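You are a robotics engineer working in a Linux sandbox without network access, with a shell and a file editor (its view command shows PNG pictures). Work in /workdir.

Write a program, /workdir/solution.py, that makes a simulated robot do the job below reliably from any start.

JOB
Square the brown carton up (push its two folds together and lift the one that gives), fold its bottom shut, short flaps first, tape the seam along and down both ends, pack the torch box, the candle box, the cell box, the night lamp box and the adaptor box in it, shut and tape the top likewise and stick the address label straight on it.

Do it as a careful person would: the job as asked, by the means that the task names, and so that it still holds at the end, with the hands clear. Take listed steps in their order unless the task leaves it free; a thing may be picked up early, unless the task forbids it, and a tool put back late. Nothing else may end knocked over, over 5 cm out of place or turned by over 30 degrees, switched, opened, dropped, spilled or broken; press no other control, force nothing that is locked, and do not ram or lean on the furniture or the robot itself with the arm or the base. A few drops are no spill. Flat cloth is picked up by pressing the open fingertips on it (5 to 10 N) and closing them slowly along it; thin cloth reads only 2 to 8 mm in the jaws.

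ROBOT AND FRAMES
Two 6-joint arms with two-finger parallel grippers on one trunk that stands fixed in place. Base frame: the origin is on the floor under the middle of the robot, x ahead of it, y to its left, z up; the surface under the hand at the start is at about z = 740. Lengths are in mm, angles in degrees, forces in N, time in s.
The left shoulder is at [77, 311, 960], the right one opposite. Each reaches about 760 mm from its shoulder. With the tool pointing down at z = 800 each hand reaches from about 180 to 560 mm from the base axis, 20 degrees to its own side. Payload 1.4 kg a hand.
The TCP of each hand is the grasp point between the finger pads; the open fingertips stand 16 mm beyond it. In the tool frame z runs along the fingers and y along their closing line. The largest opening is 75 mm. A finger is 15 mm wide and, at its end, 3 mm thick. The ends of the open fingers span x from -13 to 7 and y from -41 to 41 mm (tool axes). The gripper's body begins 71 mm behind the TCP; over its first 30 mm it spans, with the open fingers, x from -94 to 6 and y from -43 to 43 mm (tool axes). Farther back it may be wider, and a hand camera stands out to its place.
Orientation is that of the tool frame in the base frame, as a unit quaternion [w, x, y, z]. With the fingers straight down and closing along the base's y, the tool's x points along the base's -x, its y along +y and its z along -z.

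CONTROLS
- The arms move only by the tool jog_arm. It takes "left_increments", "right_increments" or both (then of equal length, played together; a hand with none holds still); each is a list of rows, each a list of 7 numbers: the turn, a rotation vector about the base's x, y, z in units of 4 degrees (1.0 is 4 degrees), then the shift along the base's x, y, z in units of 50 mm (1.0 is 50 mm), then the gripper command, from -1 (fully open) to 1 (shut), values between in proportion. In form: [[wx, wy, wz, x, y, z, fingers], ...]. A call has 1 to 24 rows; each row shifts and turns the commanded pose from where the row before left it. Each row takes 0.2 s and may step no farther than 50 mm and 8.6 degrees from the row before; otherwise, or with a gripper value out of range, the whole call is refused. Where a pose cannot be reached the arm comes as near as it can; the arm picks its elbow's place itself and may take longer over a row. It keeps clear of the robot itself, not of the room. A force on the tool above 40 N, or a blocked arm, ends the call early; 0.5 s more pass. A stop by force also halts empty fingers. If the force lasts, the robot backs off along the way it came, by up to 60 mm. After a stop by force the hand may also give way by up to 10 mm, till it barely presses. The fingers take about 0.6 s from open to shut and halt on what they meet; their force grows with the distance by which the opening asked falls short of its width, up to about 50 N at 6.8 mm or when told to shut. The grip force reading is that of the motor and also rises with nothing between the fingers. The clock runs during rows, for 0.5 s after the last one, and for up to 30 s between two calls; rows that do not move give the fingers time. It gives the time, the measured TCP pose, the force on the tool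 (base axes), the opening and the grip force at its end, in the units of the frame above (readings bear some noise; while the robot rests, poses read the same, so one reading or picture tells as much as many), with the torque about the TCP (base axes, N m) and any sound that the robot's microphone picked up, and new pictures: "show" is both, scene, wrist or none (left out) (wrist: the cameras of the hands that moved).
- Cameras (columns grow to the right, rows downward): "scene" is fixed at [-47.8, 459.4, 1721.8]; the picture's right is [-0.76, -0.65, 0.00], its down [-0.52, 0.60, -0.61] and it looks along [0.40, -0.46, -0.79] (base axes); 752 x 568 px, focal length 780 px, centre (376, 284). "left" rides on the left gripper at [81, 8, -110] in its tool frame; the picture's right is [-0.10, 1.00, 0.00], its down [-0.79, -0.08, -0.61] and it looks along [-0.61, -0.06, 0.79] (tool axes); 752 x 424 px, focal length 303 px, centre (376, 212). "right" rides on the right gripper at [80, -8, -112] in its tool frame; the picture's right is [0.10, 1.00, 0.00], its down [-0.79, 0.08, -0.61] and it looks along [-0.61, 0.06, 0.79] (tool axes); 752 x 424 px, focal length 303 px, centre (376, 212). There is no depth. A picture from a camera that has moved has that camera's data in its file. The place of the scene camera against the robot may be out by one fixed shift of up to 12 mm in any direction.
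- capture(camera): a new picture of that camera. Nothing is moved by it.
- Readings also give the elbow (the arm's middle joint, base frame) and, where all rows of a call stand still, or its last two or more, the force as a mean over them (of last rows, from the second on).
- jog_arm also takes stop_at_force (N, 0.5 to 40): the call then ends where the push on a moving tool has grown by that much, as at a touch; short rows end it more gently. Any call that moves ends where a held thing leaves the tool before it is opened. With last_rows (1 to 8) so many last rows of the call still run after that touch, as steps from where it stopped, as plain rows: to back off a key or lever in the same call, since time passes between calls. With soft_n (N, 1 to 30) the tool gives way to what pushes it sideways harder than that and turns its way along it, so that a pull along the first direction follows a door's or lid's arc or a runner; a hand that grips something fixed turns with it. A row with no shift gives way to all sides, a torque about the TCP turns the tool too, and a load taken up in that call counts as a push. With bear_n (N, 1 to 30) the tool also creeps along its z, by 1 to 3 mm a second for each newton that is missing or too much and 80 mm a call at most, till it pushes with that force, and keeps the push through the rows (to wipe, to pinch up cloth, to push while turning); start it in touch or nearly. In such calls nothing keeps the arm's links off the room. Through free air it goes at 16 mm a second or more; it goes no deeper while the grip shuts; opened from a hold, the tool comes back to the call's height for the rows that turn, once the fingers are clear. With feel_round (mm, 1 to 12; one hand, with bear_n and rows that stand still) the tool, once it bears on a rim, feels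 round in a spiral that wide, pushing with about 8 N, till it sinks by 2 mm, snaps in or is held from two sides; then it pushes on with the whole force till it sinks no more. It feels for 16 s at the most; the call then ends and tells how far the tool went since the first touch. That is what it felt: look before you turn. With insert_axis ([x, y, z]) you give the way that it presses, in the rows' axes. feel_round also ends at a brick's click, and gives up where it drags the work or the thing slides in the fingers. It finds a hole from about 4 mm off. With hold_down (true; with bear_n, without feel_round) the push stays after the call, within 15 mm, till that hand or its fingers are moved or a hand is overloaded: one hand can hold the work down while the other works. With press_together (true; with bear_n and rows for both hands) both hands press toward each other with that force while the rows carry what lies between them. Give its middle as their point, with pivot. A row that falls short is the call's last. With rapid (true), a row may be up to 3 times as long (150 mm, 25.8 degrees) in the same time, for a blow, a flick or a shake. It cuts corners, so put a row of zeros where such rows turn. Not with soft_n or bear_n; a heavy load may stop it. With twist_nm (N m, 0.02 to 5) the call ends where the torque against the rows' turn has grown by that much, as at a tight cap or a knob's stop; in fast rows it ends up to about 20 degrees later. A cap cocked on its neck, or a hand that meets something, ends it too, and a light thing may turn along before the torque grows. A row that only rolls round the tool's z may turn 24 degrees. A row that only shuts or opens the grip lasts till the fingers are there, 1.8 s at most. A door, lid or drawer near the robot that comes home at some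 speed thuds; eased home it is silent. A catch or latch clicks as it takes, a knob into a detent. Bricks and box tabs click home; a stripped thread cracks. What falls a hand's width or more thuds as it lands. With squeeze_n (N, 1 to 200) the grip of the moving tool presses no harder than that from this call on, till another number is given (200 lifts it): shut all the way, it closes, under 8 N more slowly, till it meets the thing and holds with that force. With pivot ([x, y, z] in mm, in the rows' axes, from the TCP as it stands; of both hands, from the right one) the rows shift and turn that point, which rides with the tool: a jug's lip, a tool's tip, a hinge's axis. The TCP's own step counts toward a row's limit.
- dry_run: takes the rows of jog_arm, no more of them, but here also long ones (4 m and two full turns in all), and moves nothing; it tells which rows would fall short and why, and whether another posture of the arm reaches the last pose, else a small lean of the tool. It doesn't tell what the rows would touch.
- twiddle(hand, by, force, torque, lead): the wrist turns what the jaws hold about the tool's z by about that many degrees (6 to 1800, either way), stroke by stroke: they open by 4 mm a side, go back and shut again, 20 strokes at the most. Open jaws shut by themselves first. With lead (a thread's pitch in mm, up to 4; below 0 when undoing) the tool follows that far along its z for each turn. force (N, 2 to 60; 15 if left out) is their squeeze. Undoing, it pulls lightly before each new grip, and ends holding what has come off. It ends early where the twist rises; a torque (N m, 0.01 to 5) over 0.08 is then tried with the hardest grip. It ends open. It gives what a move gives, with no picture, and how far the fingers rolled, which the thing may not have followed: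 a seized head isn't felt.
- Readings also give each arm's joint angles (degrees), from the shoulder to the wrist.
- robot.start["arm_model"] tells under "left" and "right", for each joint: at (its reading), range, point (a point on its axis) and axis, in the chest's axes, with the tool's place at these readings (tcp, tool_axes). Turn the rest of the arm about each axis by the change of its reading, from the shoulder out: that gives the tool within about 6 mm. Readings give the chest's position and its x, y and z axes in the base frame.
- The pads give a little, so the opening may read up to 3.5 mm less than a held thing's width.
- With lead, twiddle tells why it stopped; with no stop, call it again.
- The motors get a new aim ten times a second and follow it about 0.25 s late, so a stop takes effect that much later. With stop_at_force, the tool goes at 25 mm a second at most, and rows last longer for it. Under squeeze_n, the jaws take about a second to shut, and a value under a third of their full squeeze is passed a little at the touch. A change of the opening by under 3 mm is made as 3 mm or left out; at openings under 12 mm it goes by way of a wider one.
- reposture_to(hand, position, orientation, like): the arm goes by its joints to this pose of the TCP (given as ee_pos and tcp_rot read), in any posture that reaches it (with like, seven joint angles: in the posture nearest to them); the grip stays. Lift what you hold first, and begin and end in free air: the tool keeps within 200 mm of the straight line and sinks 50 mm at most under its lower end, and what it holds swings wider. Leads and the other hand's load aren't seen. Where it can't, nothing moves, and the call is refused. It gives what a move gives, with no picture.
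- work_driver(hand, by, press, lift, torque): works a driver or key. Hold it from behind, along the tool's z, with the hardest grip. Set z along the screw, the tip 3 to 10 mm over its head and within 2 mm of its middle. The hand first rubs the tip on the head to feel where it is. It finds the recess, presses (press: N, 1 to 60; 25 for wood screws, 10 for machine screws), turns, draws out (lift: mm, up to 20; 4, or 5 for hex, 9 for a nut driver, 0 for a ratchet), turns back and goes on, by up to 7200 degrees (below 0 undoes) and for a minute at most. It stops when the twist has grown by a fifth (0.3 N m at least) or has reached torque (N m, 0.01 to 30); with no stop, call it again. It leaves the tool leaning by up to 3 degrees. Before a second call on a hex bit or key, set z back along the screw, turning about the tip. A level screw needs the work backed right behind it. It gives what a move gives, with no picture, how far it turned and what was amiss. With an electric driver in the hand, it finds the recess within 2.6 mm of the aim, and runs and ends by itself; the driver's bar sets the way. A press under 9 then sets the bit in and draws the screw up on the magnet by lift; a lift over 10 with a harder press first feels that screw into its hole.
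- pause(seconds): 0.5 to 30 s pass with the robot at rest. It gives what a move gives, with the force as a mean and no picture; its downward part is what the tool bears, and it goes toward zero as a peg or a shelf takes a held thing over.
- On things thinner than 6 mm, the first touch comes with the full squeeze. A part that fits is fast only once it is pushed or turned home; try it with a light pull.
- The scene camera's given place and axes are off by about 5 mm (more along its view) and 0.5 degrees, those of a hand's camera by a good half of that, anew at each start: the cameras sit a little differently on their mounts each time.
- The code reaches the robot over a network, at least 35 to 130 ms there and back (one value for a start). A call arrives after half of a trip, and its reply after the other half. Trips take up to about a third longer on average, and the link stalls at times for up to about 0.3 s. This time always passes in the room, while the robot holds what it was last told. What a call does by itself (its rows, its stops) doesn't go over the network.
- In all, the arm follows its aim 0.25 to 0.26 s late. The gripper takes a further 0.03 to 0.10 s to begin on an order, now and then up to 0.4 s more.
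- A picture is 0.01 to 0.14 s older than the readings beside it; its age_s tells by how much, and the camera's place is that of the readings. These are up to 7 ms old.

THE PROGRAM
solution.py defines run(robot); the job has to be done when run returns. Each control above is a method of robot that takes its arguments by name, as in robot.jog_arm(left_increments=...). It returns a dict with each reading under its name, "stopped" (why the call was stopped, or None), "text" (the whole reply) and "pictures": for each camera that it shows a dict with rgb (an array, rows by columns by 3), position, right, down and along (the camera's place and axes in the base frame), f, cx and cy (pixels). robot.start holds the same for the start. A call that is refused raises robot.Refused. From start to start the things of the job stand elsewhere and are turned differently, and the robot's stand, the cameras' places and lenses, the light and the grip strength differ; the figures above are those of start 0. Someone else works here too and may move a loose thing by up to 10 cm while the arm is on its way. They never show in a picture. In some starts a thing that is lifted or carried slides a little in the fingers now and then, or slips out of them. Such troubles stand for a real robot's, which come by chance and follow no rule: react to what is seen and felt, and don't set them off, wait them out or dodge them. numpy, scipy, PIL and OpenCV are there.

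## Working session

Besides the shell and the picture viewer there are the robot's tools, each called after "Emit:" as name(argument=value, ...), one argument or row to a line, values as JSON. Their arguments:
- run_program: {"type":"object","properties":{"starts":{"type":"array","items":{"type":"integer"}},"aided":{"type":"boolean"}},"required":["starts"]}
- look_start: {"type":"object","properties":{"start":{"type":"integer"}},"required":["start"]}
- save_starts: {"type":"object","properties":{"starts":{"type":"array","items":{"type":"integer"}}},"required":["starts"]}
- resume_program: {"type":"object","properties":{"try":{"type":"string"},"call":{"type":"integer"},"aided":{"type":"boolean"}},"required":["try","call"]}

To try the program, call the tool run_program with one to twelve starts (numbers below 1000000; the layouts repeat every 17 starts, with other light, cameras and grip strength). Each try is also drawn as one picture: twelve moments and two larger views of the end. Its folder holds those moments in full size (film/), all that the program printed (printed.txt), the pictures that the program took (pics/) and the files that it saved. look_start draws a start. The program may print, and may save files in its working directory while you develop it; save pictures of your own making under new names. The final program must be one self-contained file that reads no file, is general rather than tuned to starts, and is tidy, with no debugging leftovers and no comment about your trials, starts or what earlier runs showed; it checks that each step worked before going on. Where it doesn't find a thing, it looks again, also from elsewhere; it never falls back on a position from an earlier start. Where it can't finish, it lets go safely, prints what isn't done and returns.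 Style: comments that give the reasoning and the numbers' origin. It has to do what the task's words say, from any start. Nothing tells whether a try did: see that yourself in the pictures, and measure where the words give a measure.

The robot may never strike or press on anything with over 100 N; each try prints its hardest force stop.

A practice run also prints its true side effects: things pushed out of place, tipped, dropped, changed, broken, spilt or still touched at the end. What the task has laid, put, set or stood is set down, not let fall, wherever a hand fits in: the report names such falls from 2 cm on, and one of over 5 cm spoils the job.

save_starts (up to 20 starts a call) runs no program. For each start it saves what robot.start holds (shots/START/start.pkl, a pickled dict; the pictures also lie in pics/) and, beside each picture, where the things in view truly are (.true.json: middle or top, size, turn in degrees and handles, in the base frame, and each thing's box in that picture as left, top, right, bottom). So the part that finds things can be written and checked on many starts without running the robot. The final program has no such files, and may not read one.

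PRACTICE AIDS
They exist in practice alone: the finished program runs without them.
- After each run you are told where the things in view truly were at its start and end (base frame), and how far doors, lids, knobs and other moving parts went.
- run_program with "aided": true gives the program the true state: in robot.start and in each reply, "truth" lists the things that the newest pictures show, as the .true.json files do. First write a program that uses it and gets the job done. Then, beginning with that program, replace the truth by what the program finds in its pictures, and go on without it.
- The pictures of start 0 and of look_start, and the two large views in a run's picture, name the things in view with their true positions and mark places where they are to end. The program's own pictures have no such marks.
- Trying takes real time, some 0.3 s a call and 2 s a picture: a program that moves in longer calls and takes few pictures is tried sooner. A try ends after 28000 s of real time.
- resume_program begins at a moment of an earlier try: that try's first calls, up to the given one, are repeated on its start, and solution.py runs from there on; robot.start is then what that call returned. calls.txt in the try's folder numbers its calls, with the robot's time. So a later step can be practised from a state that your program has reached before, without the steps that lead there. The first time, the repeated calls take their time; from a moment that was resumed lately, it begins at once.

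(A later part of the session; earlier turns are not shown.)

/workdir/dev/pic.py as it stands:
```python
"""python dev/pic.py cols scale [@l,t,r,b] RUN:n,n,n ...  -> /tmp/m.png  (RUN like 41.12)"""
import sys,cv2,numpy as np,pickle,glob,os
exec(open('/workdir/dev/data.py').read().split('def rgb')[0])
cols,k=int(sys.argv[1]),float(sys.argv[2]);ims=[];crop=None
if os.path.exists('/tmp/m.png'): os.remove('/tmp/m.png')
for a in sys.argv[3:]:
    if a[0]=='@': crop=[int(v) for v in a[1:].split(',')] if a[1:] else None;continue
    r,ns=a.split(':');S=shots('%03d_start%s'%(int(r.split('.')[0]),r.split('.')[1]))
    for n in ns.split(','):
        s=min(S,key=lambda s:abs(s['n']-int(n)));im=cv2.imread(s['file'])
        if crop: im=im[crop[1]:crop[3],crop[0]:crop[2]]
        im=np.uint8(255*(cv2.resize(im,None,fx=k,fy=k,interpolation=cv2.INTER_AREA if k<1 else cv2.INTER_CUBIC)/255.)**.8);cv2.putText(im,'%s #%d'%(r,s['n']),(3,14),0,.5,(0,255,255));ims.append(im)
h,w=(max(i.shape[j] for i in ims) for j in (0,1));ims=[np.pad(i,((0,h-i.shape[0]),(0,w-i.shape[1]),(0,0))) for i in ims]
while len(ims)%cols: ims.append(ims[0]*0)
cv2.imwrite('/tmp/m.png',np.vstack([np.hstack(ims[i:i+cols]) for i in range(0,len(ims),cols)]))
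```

```bash
cd /workdir; cut -c1-170 /tmp/simall.txt; tail -n +12 runs/042_start5/out.txt | cut -c1-200 | head -150
```

```text
0 ok sim 735s calls 416 pics 116 cpu 40s 
     !! IK tip_over 289 left [ 21.3  66.3  17.9  55.1  40.8 -12.8] -2.1 
     pack the candle box  risk 1.00 (| | finger:1 palm:9 | joint:-1 | palm:6 | joint:2 | palm:1 | | | | |) 
     pack the cell box  risk 2.41 (| | palm:-3 | | palm:4 | | | | | | |) 
     pack the night lamp box  risk 0.85 (| | finger:4 palm:3 | | joint:2 | | | | | | |) 
     pack the adaptor box  risk 0.95 (| | finger:0 | joint:-3 | | joint:0 | | | | | |)
1 ok sim 737s calls 409 pics 114 cpu 43s 
     fold the flaps  risk 0.81 (| | | | | | palm:8 pair:9 | | risk0.05:0) 
     pack the candle box  risk 0.99 (| | finger:1 palm:8 | joint:-1 | palm:6 | joint:2 | palm:2 | | | | |) 
     pack the adaptor box  risk 0.96 (| | finger:0 | joint:-3 | | joint:0 | | | | | |)
2 ok sim 717s calls 401 pics 111 cpu 77s 
     !! IK tip_over 289 left [ 22.   69.3  13.8  55.4  37.3 -15.9] -7.0 
     pack the candle box  risk 0.98 (| | finger:1 palm:9 | joint:-1 | palm:6 | joint:2 | palm:2 | | | | |) 
     pack the adaptor box  risk 0.95 (| | finger:0 | joint:-3 | | joint:0 | | | | | |)
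3 ok sim 693s calls 388 pics 109 cpu 76s 
     !! IK tip_over 289 left [ 18.7  69.9  13.8  52.3  36.9 -13.7] -6.6 
     pack the candle box  risk 0.98 (| | finger:1 palm:9 | joint:-1 | palm:6 | joint:2 | palm:2 | | | | |) 
     pack the cell box  risk 1.14 (| | joint:6 finger:4 palm:1 | | joint:0 | | | | | | |) 
     pack the adaptor box  risk 0.95 (| | finger:0 | joint:-3 | | joint:0 | | | | | |) 
     !! IK stick_label 58 left [ 43.5  68.3  13.8  84.5  86.1 -80.2] -6.4
5 ok sim 677s calls 379 pics 107 cpu 41s 
     !! IK tip_over 289 left [ 19.2  67.8  13.8  59.2  41.8 -13.6] -6.3 
     pack the candle box  risk 0.99 (| | finger:1 | joint:-1 | finger:5 palm:6 | joint:2 | palm:1 | | | | |) 
     pack the adaptor box  risk 0.95 (| | finger:0 | joint:-3 | | joint:0 | | | | | |)
4 ok sim 703s calls 389 pics 110 cpu 45s 
     pack the candle box  risk 0.99 (| | finger:1 palm:9 | joint:-1 | palm:6 | joint:2 | palm:1 | | | | |) 
     pack the adaptor box  risk 1.00 (| | finger:0 | joint:-3 | | joint:0 | | | | | |)
6 ok sim 727s calls 410 pics 114 cpu 47s 
     !! IK tip_over 289 left [ 20.6  65.9  17.7  56.7  42.4 -12.7] -2.3 
     pack the candle box  risk 1.00 (| | finger:1 palm:9 | joint:-1 | palm:6 | joint:2 | palm:1 | | | | |) 
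     pack the cell box  risk 2.41 (| | palm:-3 | | palm:8 | | | | | | |) 
     pack the night lamp box  risk 1.08 (| | joint:6 palm:1 | | joint:7 | | | | | | |) 
     pack the adaptor box  risk 0.95 (| | finger:0 | joint:-3 | | joint:0 | | | | | joint:6 |)
7 12 putting the gun back: the gun is not back in its place sim 729s calls 406 pics 110 cpu 65s 
     !! IK settle 152 right [-30.8  84.9  13.8  81.3  90.  -35.9] -11.9 
     !! IK settle 152 right [-30.8  84.9  13.8  81.3  90.  -35.9] -11.9 
     !! IK settle 152 right [-30.8  84.9  13.8  81.3  90.  -35.9] -11.9 
     !! IK settle 152 right [-30.8  84.9  13.8  81.3  90.  -35.9] -11.9 
     !! IK pick_gun 68 right [-30.8  80.1  13.8  86.1  90.  -35.9] -13.9 
     !! IK tip_over 289 left [ 17.2  71.8  13.8  44.6  35.4 -12.3] -7.4 
     reach the candle box  risk 1.27 (risk8:7 risk8:9 risk150:-100 | | | | |) 
     pack the candle box  risk 1.33 (| | finger:0 palm:6 | joint:-1 | finger:3 palm:3 | joint:2 | | | | | |) 
     pack the cell box  risk 2.42 (| | palm:-3 | | palm:5 | | | | | | |) 
     pack the adaptor box  risk 1.12 (| | finger:0 | joint:-3 | | joint:0 | | | | | joint:3 |) 
     !! IK settle 152 right [-28.3  83.4  13.8  82.8  90.  -33.3] -6.8 
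     !! IK settle 152 right [-28.3  83.4  13.8  82.8  90.  -33.3] -6.8 
     !! IK settle 152 right [-28.3  83.4  13.8  82.8  90.  -33.3] -6.8 
     !! IK settle 152 right [-28.3  83.4  13.8  82.8  90.  -33.3] -6.8 
     !! IK put_gun 77 right [-28.3  84.7  13.8  81.5  90.  -33.3] -6.3 
     !! IK put_gun 80 right [-28.3  84.7  13.8  81.5  90.  -33.3] -6.3 
     !! IK put_gun 83 right [-28.3  77.7  13.8  88.6  90.  -33.3] -9.7
8 ok sim 689s calls 386 pics 109 cpu 56s 
     !! IK tip_over 289 left [ 15.2  62.4  20.   66.   45.3 -16.9] -0.0 
     pack the candle box  risk 0.99 (| | finger:1 palm:9 | joint:-1 | palm:6 | joint:2 | palm:1 | | | | |) 
     pack the adaptor box  risk 0.95 (| | finger:0 | joint:-3 | | joint:0 | | | | | |) 
     fold the flaps  risk 0.92 (| | | | | | | | pair:8 | | | joint:7 | | | | palm:8 | | palm:7)
9 ok sim 737s calls 410 pics 114 cpu 61s 
     pack the candle box  risk 0.99 (| | finger:1 palm:9 | joint:-1 | palm:6 | joint:2 | palm:1 | | | | |) 
     pack the cell box  risk 1.32 (| | joint:5 finger:4 palm:0 | | joint:1 | | | | | | |) 
     pack the adaptor box  risk 0.95 (| | finger:0 | joint:-3 | | joint:0 | | | | | |)
10 ok sim 750s calls 417 pics 116 cpu 57s 
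     !! IK tip_over 289 left [ 15.3  70.6  13.8  51.5  34.  -16.6] -7.4 
     pack the candle box  risk 0.98 (| | finger:1 palm:9 | joint:-1 | palm:6 | joint:2 | palm:2 | | | | |) 
     pack the adaptor box  risk 0.95 (| | finger:0 | joint:-3 | | joint:0 | | | | | |) 
     fold the flaps  risk 0.99 (| | | | | | | | pair:4 | | | | | | | palm:6 | | palm:6) 
     !! IK leave_flaps 398 right [ 23.8  63.5  22.7  88.1  61.4 -57.2] -0.1
== 0 squaring the carton call 43 t=61 cpu=15
   see #48 carton 0.91 [414. -43. 746.] -90.2 c 2.2 [0. 0. 0. 0.] err [-1. -1. -1.] | [410, 35, 742] yaw -90.0 tilt 0 lw=2 rw=2
  plan stand the carton [430.4 -14.  -32.9] risk 0.03
  plan square up [ 19.6  -1.2  10.6  35.1  18.7 -39.4  17.6] risk 0.17
  slid [-122.6   10.     8.3]
  pin 0.5 7.0 2.1 2.9
   #61 [411, 35, 742] yaw -90.0 tilt 0 lw=2 rw=2
   12.8 [ 2.9 -9.3 -6.2] [-123.7   12.5    2.6]
   23.3 [ 6.8 -6.9 -4.4] [-123.    13.5    2.5]
   #67 [413, 41, 742] yaw -89.0 tilt 0 lw=19 rw=2
   33.9 [ 5.2 -0.6  0.7] [-123.    13.5    2.5]
   44.4 [  6.4  -1.  -11.9] [-121.5   14.1    3.2]
   55.0 [  9.9  -1.4 -26.4] [-119.3   14.4    4.8]
   #71 [417, 47, 749] yaw -86.0 tilt 4 bbf=9 fbf=2 lw=40 rbf=-5 rw=2
   see #78 carton 0.84 [428. -28. 768.] -86.3 c 12.5 [0. 0. 0. 0.] err [-0.  1.  8.] | [418, 46, 742] yaw -86.0 tilt 0 bbf=2 lw=13 rw=13
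  plan square up [ 34.7 -11.8   1.3  36.5  -3.6 -26.5   2.6] risk 0.41
     why | | | | | | | | | |
  >> 83 left hand out of reach, approached as far as the arm can: row 7 (row 7: the arm would meet the robot's body; short by 8.0 mm and 2.0 degrees)
   24.7 [-1.7  8.7  8.7] [-141.3    9.    -7.2]
   #89 [419, 80, 747] yaw -87.0 tilt 3 bbf=2 lw=13 rw=15
   37.0 [-1.   8.3 10.5] [-141.3    9.    -7.2]
   49.2 [-1.9  9.  10.4] [-141.3    9.    -7.2]
   61.5 [-2.   9.9  9.8] [-141.3    9.    -7.2]
   73.7 [-5.6 13.8  4.5] [-141.3    9.    -7.2]
   86.0 [-3.9 11.9  0.6] [-141.3    9.1   -7.2]
   98.2 [-4.  20.2 -2.2] [-141.3    9.    -7.2]
   110.5 [-6.  24.8 -2.8] [-141.3    9.1   -7.2]
   see #103 carton 0.78 [423.  11. 773.] -88.1 c 11.3 [-6.  9.  5. -0.] err [-4. -2. 12.] | [419, 88, 742] yaw -88.0 tilt 0 lw=9 rw=9
   see #108 carton 0.82 [423.  12. 773.] -88.4 c 11.5 [-6.  9.  5. -0.] err [-3. -1. 12.] | [419, 88, 742] yaw -88.0 tilt 0 lw=9 rw=9
  plan square up [ 34.6  -3.9 -14.6  34.5   3.3 -30.2   0.7] risk 0.45
     why | | | | | | | | | |
  >> 113 left hand out of reach, approached as far as the arm can: row 8 (row 8: the arm would meet the robot's body; short by 11.0 mm and 2.0 degrees)
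   23.8 [ 0.2  9.8 10.6] [-148.4   -6.4  -12.3]
   #119 [419, 89, 742] yaw -88.0 tilt 0 lw=9 rw=9
   36.2 [-1.1  9.6 14.2] [-148.5   -6.4  -12.3]
   48.5 [-2.2  8.9 12.3] [-148.5   -6.3  -12.3]
   60.9 [-3.1  7.8  9.2] [-148.6   -6.3  -12.3]
   73.2 [-2.7  4.4  6.9] [-148.6   -6.2  -12.3]
   85.6 [-6.  16.4  0.3] [-148.6   -6.2  -12.3]
   97.9 [-7.2 21.5 -4.7] [-148.6   -6.2  -12.3]
   110.3 [-8.5 29.2 -3.7] [-148.6   -6.2  -12.3]
   see #134 carton 0.70 [421.  17. 778.] -88.8 c 16.0 [-6. 21. 12.  2.] err [-4.  1. 10.] | [419, 89, 742] yaw -88.0 tilt 0 lw=9 rw=9
!! TROUBLE the carton does not stay square
   #135 [419, 89, 742] yaw -88.0 tilt 0 lw=9 rw=9
   see #144 carton 0.76 [421.  13. 778.] -89.0 c 12.8 [-6. 21. 12.  2.] err [-4. -2. 14.] | [419, 89, 742] yaw -88.0 tilt 0 lw=9 rw=9
  plan square up [ 32.7  -4.2 -18.3  35.5  -2.3 -24.9   0. ] risk 0.48
     why | | | | | | | | | |
  >> 149 left hand out of reach, approached as far as the arm can: row 8 (row 8: the arm would meet the robot's body; short by 11.0 mm and 2.0 degrees)
   25.0 [-0.2  9.2 10.3] [-147.   -14.5  -10.3]
   #155 [419, 89, 742] yaw -88.0 tilt 0 lw=9 rw=9
   37.3 [ 0.3  9.5 12.8] [-147.   -14.5  -10.3]
   49.5 [-1.5  8.7 12.4] [-147.   -14.5  -10.3]
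   61.7 [-0.   6.2 11.5] [-147.   -14.5  -10.3]
   73.9 [-0.4  3.5  6.2] [-147.   -14.4  -10.3]
   86.1 [-3.4 16.9 -0.9] [-147.   -14.5  -10.3]
   98.3 [-7.  22.  -2.9] [-147.   -14.5  -10.3]
   see #168 carton 0.71 [419.  14. 783.] -88.5 c 14.0 [-7. 22.  3.  4.] err [-6. -2. 15.] | [419, 89, 742] yaw -88.0 tilt 0 lw=9 rw=9
   see #173 carton 0.74 [420.  13. 783.] -88.7 c 13.4 [-7. 22.  3.  4.] err [-5. -3. 16.] | [419, 89, 742] yaw -88.0 tilt 0 lw=9 rw=9
  plan square up [ 32.1  -5.6 -15.   34.  -10.  -22.8   2.1] risk 0.43
     why | | | | | | | | | |
  >> 178 left hand out of reach, approached as far as the arm can: row 7 (row 7: the arm would meet the robot's body; short by 7.0 mm and 1.0 degrees)
   25.5 [-0.1  9.3 10. ] [-144.7   -7.4   -9. ]
   #184 [419, 89, 742] yaw -88.0 tilt 0 lw=9 rw=9
   37.7 [ 1.1 10.8 11.4] [-144.7   -7.4   -9. ]
   49.9 [ 1.   9.8 11.6] [-144.7   -7.4   -9. ]
   62.0 [ 1.4  8.9 10.6] [-144.7   -7.4   -9. ]
   74.2 [ 0.4 12.8  5.2] [-144.7   -7.5   -9. ]
   86.4 [ 0.3 16.4  1.2] [-144.7   -7.5   -9. ]
   98.5 [-2.2 21.4 -1.5] [-144.7   -7.5   -9. ]
   110.7 [-1.4 27.7 -1.4] [-144.7   -7.5   -9. ]
   see #199 carton 0.71 [417.  17. 785.] -89.4 c 13.3 [-11.  28.   7.   5.] err [-7.  1. 17.] | [419, 89, 742] yaw -88.0 tilt 0 lw=9 rw=9
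   see #204 carton 0.69 [415.  16. 785.] -89.3 c 13.6 [-11.  28.   7.   5.] err [-9. -1. 16.] | [419, 89, 742] yaw -88.0 tilt 0 lw=9 rw=9
  plan square up [ 30.5  -5.8 -19.9  37.9  -7.  -20.1   1.1] risk 0.49
     why | | | | | | | | | |
  >> 209 left hand out of reach, approached as far as the arm can: row 6 (row 6: the arm would meet the robot's body; short by 8.0 mm and 2.0 degrees)
   25.7 [ 1.3  8.2 10.9] [-144.   -14.6   -8.3]
   #215 [419, 89, 742] yaw -88.0 tilt 0 lw=9 rw=9
   37.9 [ 0.5  8.1 12.8] [-144.   -14.6   -8.3]
   50.0 [ 0.9  7.6 13.3] [-144.   -14.6   -8.3]
   62.1 [ 1.   5.4 10.3] [-144.   -14.6   -8.3]
   74.3 [-0.5 12.4  4. ] [-144.   -14.6   -8.3]
   86.4 [-1.2 18.7 -1.8] [-144.   -14.6   -8.3]
   98.6 [-4.3 23.1 -3.2] [-144.   -14.6   -8.3]
   see #228 carton 0.68 [415.  12. 790.] -89.2 c 11.3 [-10.  26.   2.   4.] err [-10.  -4.  23.] | [419, 89, 742] yaw -88.0 tilt 0 lw=9 rw=9
!! TROUBLE the carton does not stay square
   #229 [419, 89, 742] yaw -88.0 tilt 0 lw=9 rw=9
   #234 [419, 89, 742] yaw -88.0 tilt 0 lw=9 rw=9
END 0 squaring the carton: the carton does not stay square
```

```bash
cd /workdir && tail -3 runs/042_start1/out.txt | cut -c1-200; for s in 14 16; do tail -n +13 runs/042_start$s/out.txt | grep -v "why" | cut -c1-150 | head -52; done;  python dev/pic.py 3 0.8 42.5:61,71,76,77 42.16:178 42.1:44
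```

```text
   #44 [285, -4, 742] yaw -91.0 tilt 0 lw=2 rw=2
END -1 survey: not found: gun, torch box
   see #48 carton 0.95 [ 426. -217.  746.] -75.8 c 0.3 [0. 0. 0. 0.] err [0. 1. 2.] | [402, -146, 742] yaw -76.0 tilt 0 lw=2
  plan square up [ 20.1  -0.6  16.2  27.3  19.7 -14.5  22.3  41.2  -5.7 -13.6] risk 0.34
  plan stand the carton [478.2 -25.2 -31.2] risk 0.44
  plan reach the cell box [  1.2   8.1  -0.3   0.2 499.4 201.3  34.9] risk 0.07
  by left 0
   see #52 cell box 0.92 [472.  62. 752.] -105.3 err [1. 2. 0.] 0.4 tilt 0
  width 48.0
  plan reach the adaptor box [ -3.1  32.6  -0.7  -0.6 508.6 110.4 -33.5] risk 0.76
  by right 90
   see #67 adaptor box 0.95 [ 627. -155.  760.] 54.7 err [1. 3. 0.] 0.4 tilt 0
  width 65.0
  plan slide the carton [0.1 0.  0. ] risk 0.00
   slide [ 2.8 -0.3  1. ]
   slide [2.7 0.6 1.3]
   slide [2.8 0.8 1. ]
   slide [2.5 0.8 0.8]
   slide [2.8 0.9 0.7]
   see #92 carton 0.96 [ 438. -217.  746.] -78.2 c 1.6 [0. 0. 0. 0.] err [ 2. -0.  0.] | [416, -144, 742] yaw -78.0 tilt 0 lw=2
  plan square up [ 18.8  -2.1  13.4  32.2  10.9 -32.4  28.   44.1  27.6   0.5] risk 0.22
  plan stand the carton [475.1 -30.3 -32.5] risk 0.15
  plan slide the carton [-0.3 -1.   0.1] risk 0.00
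   slide [ 2.6  1.1 -1.2]
   slide [ 2.1 -0.2 -0.5]
   slide [ 2.7  1.1 -0.5]
   slide [ 2.3  0.1 -0.5]
   slide [ 2.3 -0.2 -1. ]
   see #105 carton 0.96 [ 464. -193.  746.] -77.0 c 1.3 [0. 0. 0. 0.] err [-0.  0.  1.] | [442, -121, 742] yaw -77.0 tilt 0 lw=2
  plan stand the carton [475.1 -30.3 -32.5] risk 0.15
  plan square up [ 19.1  -1.8  15.6  38.3  17.7 -34.5  16. ] risk 0.23
  slid [-123.1   12.9    7.9]
  pin 0.5 7.0 2.3 2.9
   #117 [442, -121, 742] yaw -77.0 tilt 0 lw=2
   12.0 [ 1.8 -8.1 -4.3] [-123.8   13.8    0.2]
   22.8 [ 2.8 -6.8 -6.1] [-123.3   13.6    0.2]
   #123 [443, -119, 742] yaw -77.0 tilt 0 lw=19
   33.5 [ 2.6 -2.4 -4. ] [-123.3   13.6    0.1]
   44.3 [  8.1  -0.7 -16.9] [-121.4   14.2    0.2]
   55.0 [ 17.    1.3 -30.9] [-117.9   14.8    1.2]
   #127 [447, -109, 751] yaw -73.0 tilt 4 bbf=8 lbf=2 lw=39
   see #135 carton 0.73 [ 474. -180.  769.] -73.6 c 13.8 [0. 0. 0. 0.] err [ 2. -2.  8.] | [447, -109, 742] yaw -73.0 tilt 0 bbf=2 lw=15 rw=15
  plan square up [ 47.7  -7.6 -10.2  33.   15.7 -27.9  11.7] risk 0.21
  >> 140 left hand out of reach, approached as far as the arm can: row 9 (row 9: the arm would meet the robot's body; short by 8.0 mm and 1.0 degrees)
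   25.9 [-4.7 12.9  4.6] [-121.5   -7.6   -0.6]
   #146 [442, -98, 742] yaw -73.0 tilt 0 bbf=2 lw=29 rw=29
   38.0 [-2.3 14.   5.2] [-121.1   -7.5   -0. ]
   50.2 [-3.4 15.1  5.3] [-120.9   -7.2    0.2]
   62.3 [-4.  14.7  3.8] [-120.8   -6.8    0.4]
   74.4 [-2.8 17.   0.3] [-120.3   -3.7    1.2]
   86.5 [-5.9 20.6 -0.5] [-120.7   -4.8    1.3]
   98.6 [-7.7 22.5 -1.3] [-121.3   -5.1    0.7]
   see #159 carton 0.97 [449. -96. 774.] -63.5 c 23.1 [ 1. -0.  0.  2.] err [-1.  1.  1.] | [415, -35, 742] yaw -64.0 tilt 0 lw=22 rw=22
   see #164 carton 0.95 [450. -94. 774.] -63.4 c 23.2 [ 1. -0.  0.  2.] err [-1.  2.  1.] | [415, -35, 742] yaw -64.0 tilt 0 lw=22 rw=22
   see #48 carton 0.98 [ 522. -192.  746.] -90.1 c 1.6 [0. 0. 0. 0.] err [-1. -2.  0.] | [510, -115, 742] yaw -90.0 tilt 0 lw=2
  plan stand the carton [517.7 -15.9 -32.2] risk 0.48
  plan reach the adaptor box [ -9.9  49.    7.2   2.6 477.3 183.5 -19.7] risk 0.44
  by right 90
   see #52 adaptor box 0.94 [704. -37. 760.] -11.6 err [0. 1. 0.] -0.3 tilt 0
  width 68.1
  plan square up [ 19.4  -1.7  17.1  34.9  21.  -28.6  13. ] risk 0.17
  slid [-123.8   14.6   14.1]
  pin 1.7 7.0 1.5 8.4
   #78 [510, -115, 742] yaw -90.0 tilt 0 lw=2
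  slid [-123.1   16.5    8.9]
  pin 1.7 4.5 2.4 2.7
   #87 [512, -115, 742] yaw -91.0 tilt 0 lw=2
   12.3 [  1.2 -11.4  -4.5] [-123.1   19.7    2.8]
   23.0 [  6.4 -12.3  -4.8] [-122.1   20.1    2.8]
   #93 [514, -111, 742] yaw -89.0 tilt 0 lw=17
   33.6 [ 4.3 -5.2 -5.9] [-122.    20.2    2.9]
   44.3 [  4.4  -1.1 -16.2] [-120.9   20.6    2.8]
   55.0 [ 12.3  -0.4 -28.6] [-117.8   21.2    4.3]
   #97 [519, -103, 749] yaw -86.0 tilt 4 bbf=8 lw=39 rbf=-4
   see #105 carton 0.96 [ 535. -174.  769.] -86.6 c 14.5 [0. 0. 0. 0.] err [-1.  2.  6.] | [519, -103, 742] yaw -86.0 tilt 0 bbf=2 lw=15
  plan square up [ 50.   -1.5 -17.5  34.1   9.  -36.   12.8] risk 0.14
   26.6 [-2.  -5.   0.3] [-121.1   -9.1   -7.1]
   #114 [519, -103, 742] yaw -86.0 tilt 0 bbf=2 lw=29
   38.6 [-1.6 -3.4  0.9] [-121.1   -9.1   -7.1]
   50.7 [-2.  -1.2 -0.5] [-121.1   -9.1   -7.1]
   62.7 [-1.   2.3 -8.2] [-121.1   -9.    -7.2]
   74.8 [ -1.1   5.4 -13. ] [-121.1   -9.    -7.2]
   86.8 [-1.1  4.7 -3.2] [-121.1   -9.1   -7.3]
   98.9 [-0.9  6.4  0.6] [-121.1   -9.1   -7.3]
   110.9 [-1.1  7.4 -0.7] [-121.1   -9.1   -7.3]
   123.0 [-1.   7.2 -4.2] [-121.1   -9.2   -7.3]
   135.0 [-0.6  9.1 -1.2] [-121.1   -9.1   -7.3]
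   #124 [519, -103, 742] yaw -86.0 tilt 0 bbf=2 lw=135
   see #132 carton 0.39 [ 510. -162.  812.] -101.5 c 45.6 [-3. -2. -2. -1.] err [109. -69. -90.] | [399, -40, 847] yaw -109.0 tilt 41 lw=89 rw=89
   see #137 carton 0.40 [ 344. -205.  782.] 171.7 c 27.4 [-1.  1.  6. -4.] err [-143. -293. -145.] | [540, 79, 891] yaw -56.0 tilt 97 lw=85 rw=85
   see #142 carton 0.40 [599. 137. 827.] 22.3 c 97.4 [ 1. -7. -2. -3.] err [ 43. 140.  29.] | [535, -3, 874] yaw -50.0 tilt 92 lw=85 rw=85
   see #147 carton 0.62 [ 600. -753.  823.] -78.8 c 76.7 [ 0.  0.  1. -7.] err [  35. -752. -127.] | [549, 17, 875] yaw -23.0 tilt 105 lw=74 rw=74
!! TROUBLE the carton can't be found
   #148 [549, 17, 875] yaw -23.0 tilt 105 lw=74 rw=74
   see #157 carton 0.23 [678. -31. 825.] -81.2 c 73.6 [0. 0. 0. 0.] err [119. -67.  24.] | [549, 17, 875] yaw -23.0 tilt 105 ltf=2 lw=74 rw=74
   see #162 carton 0.30 [717.  85. 825.] 91.1 c 88.0 [0. 0. 0. 0.] err [50. 45. -3.] | [653, 44, 905] yaw -7.0 tilt 154 lw=68 rw=68
   see #167 carton 0.37 [819.  79. 825.] -13.4 c 76.9 [0. 0. 0. 0.] err [169.  33.  -5.] | [653, 44, 905] yaw -7.0 tilt 154 lw=68 rw=68
   see #172 carton 0.29 [1040.  253.  825.] -13.4 c 81.4 [0. 0. 0. 0.] err [384. 209.  -4.] | [653, 44, 905] yaw -7.0 tilt 154 lw=68 rw=68
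!! TROUBLE the carton can't be found
   #173 [653, 44, 905] yaw -7.0 tilt 154 lw=68 rw=68
   #178 [653, 44, 905] yaw -7.0 tilt 154 lw=68 rw=68
END 0 squaring the carton: the carton can't be found
```

View /tmp/m.png

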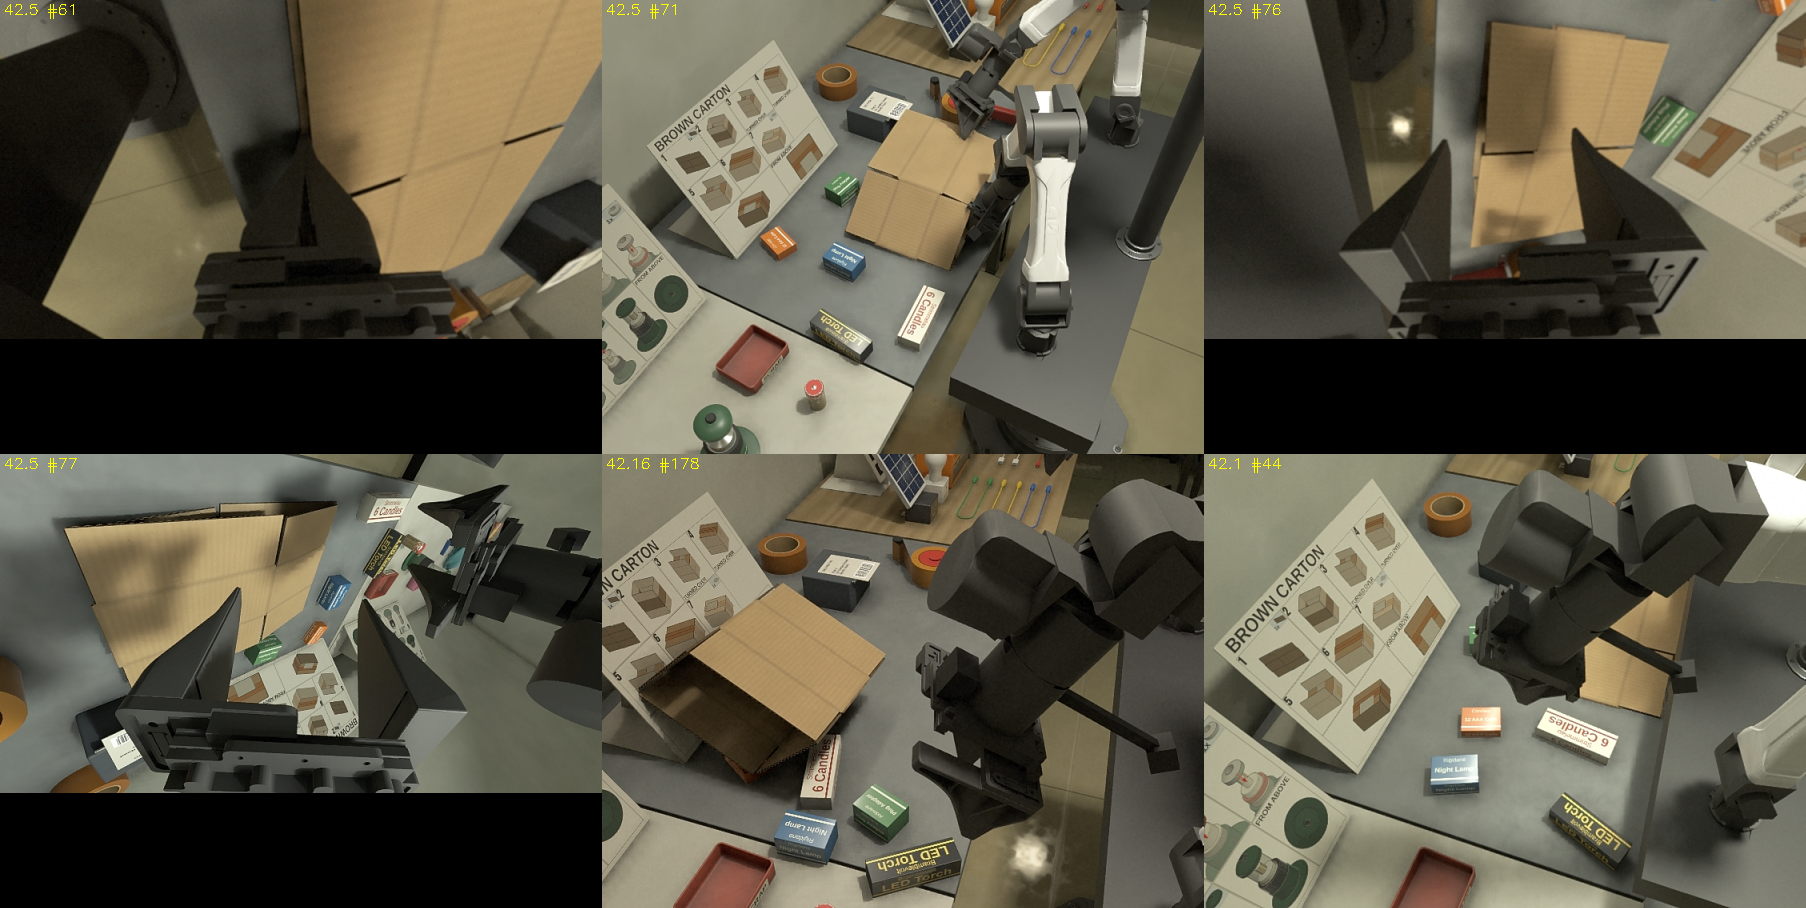

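```bash
cd /workdir; wc -l src/*.py dev/*.py | tail -80
```

```text
   131 src/a_geometry.py
   122 src/b_arm.py
   171 src/c_motion.py
   173 src/d_things.py
   160 src/e_plan.py
   285 src/f_vision.py
   185 src/g_watch.py
   453 src/h_carton.py
   232 src/i_tape.py
   138 src/j_pack.py
    60 src/k_label.py
    54 src/z_run.py
    13 dev/build.py
    72 dev/cal1.py
     7 dev/cal2.py
    28 dev/cal3.py
    28 dev/cal3b.py
    74 dev/data.py
    90 dev/dbg.py
    30 dev/design.py
    19 dev/e1.py
    25 dev/e10.py
    21 dev/e11.py
    15 dev/e12.py
    28 dev/e13.py
    13 dev/e14.py
    20 dev/e15.py
    13 dev/e16.py
    22 dev/e17.py
    28 dev/e18.py
    22 dev/e19.py
    19 dev/e2.py
    12 dev/e20.py
    13 dev/e21.py
    17 dev/e22.py
    22 dev/e23.py
    21 dev/e24.py
    14 dev/e25.py
    16 dev/e26.py
     6 dev/e27.py
     8 dev/e28.py
    39 dev/e29.py
    29 dev/e3.py
    54 dev/e30.py
    40 dev/e31.py
    23 dev/e32.py
    12 dev/e33.py
    16 dev/e4.py
    15 dev/e5.py
    14 dev/e6.py
    17 dev/e7.py
    16 dev/e8.py
    26 dev/e9.py
     8 dev/ed.py
    16 dev/fake.py
    17 dev/fs.py
    20 dev/fs2.py
    16 dev/geo.py
    78 dev/kin.py
     6 dev/lay.py
     3 dev/lib.py
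    18 dev/mont.py
     1 dev/off5.py
    15 dev/pic.py
    52 dev/sim.py
   171 dev/t0.py
    30 dev/t1.py
    21 dev/tapesearch.py
    17 dev/ts2.py
     9 dev/v1.py
    21 dev/v2.py
    35 dev/v3.py
    10 dev/v4.py
    15 dev/v5.py
    32 dev/v6.py
    15 dev/v7.py
   110 dev/xlib.py
  3917 total
```

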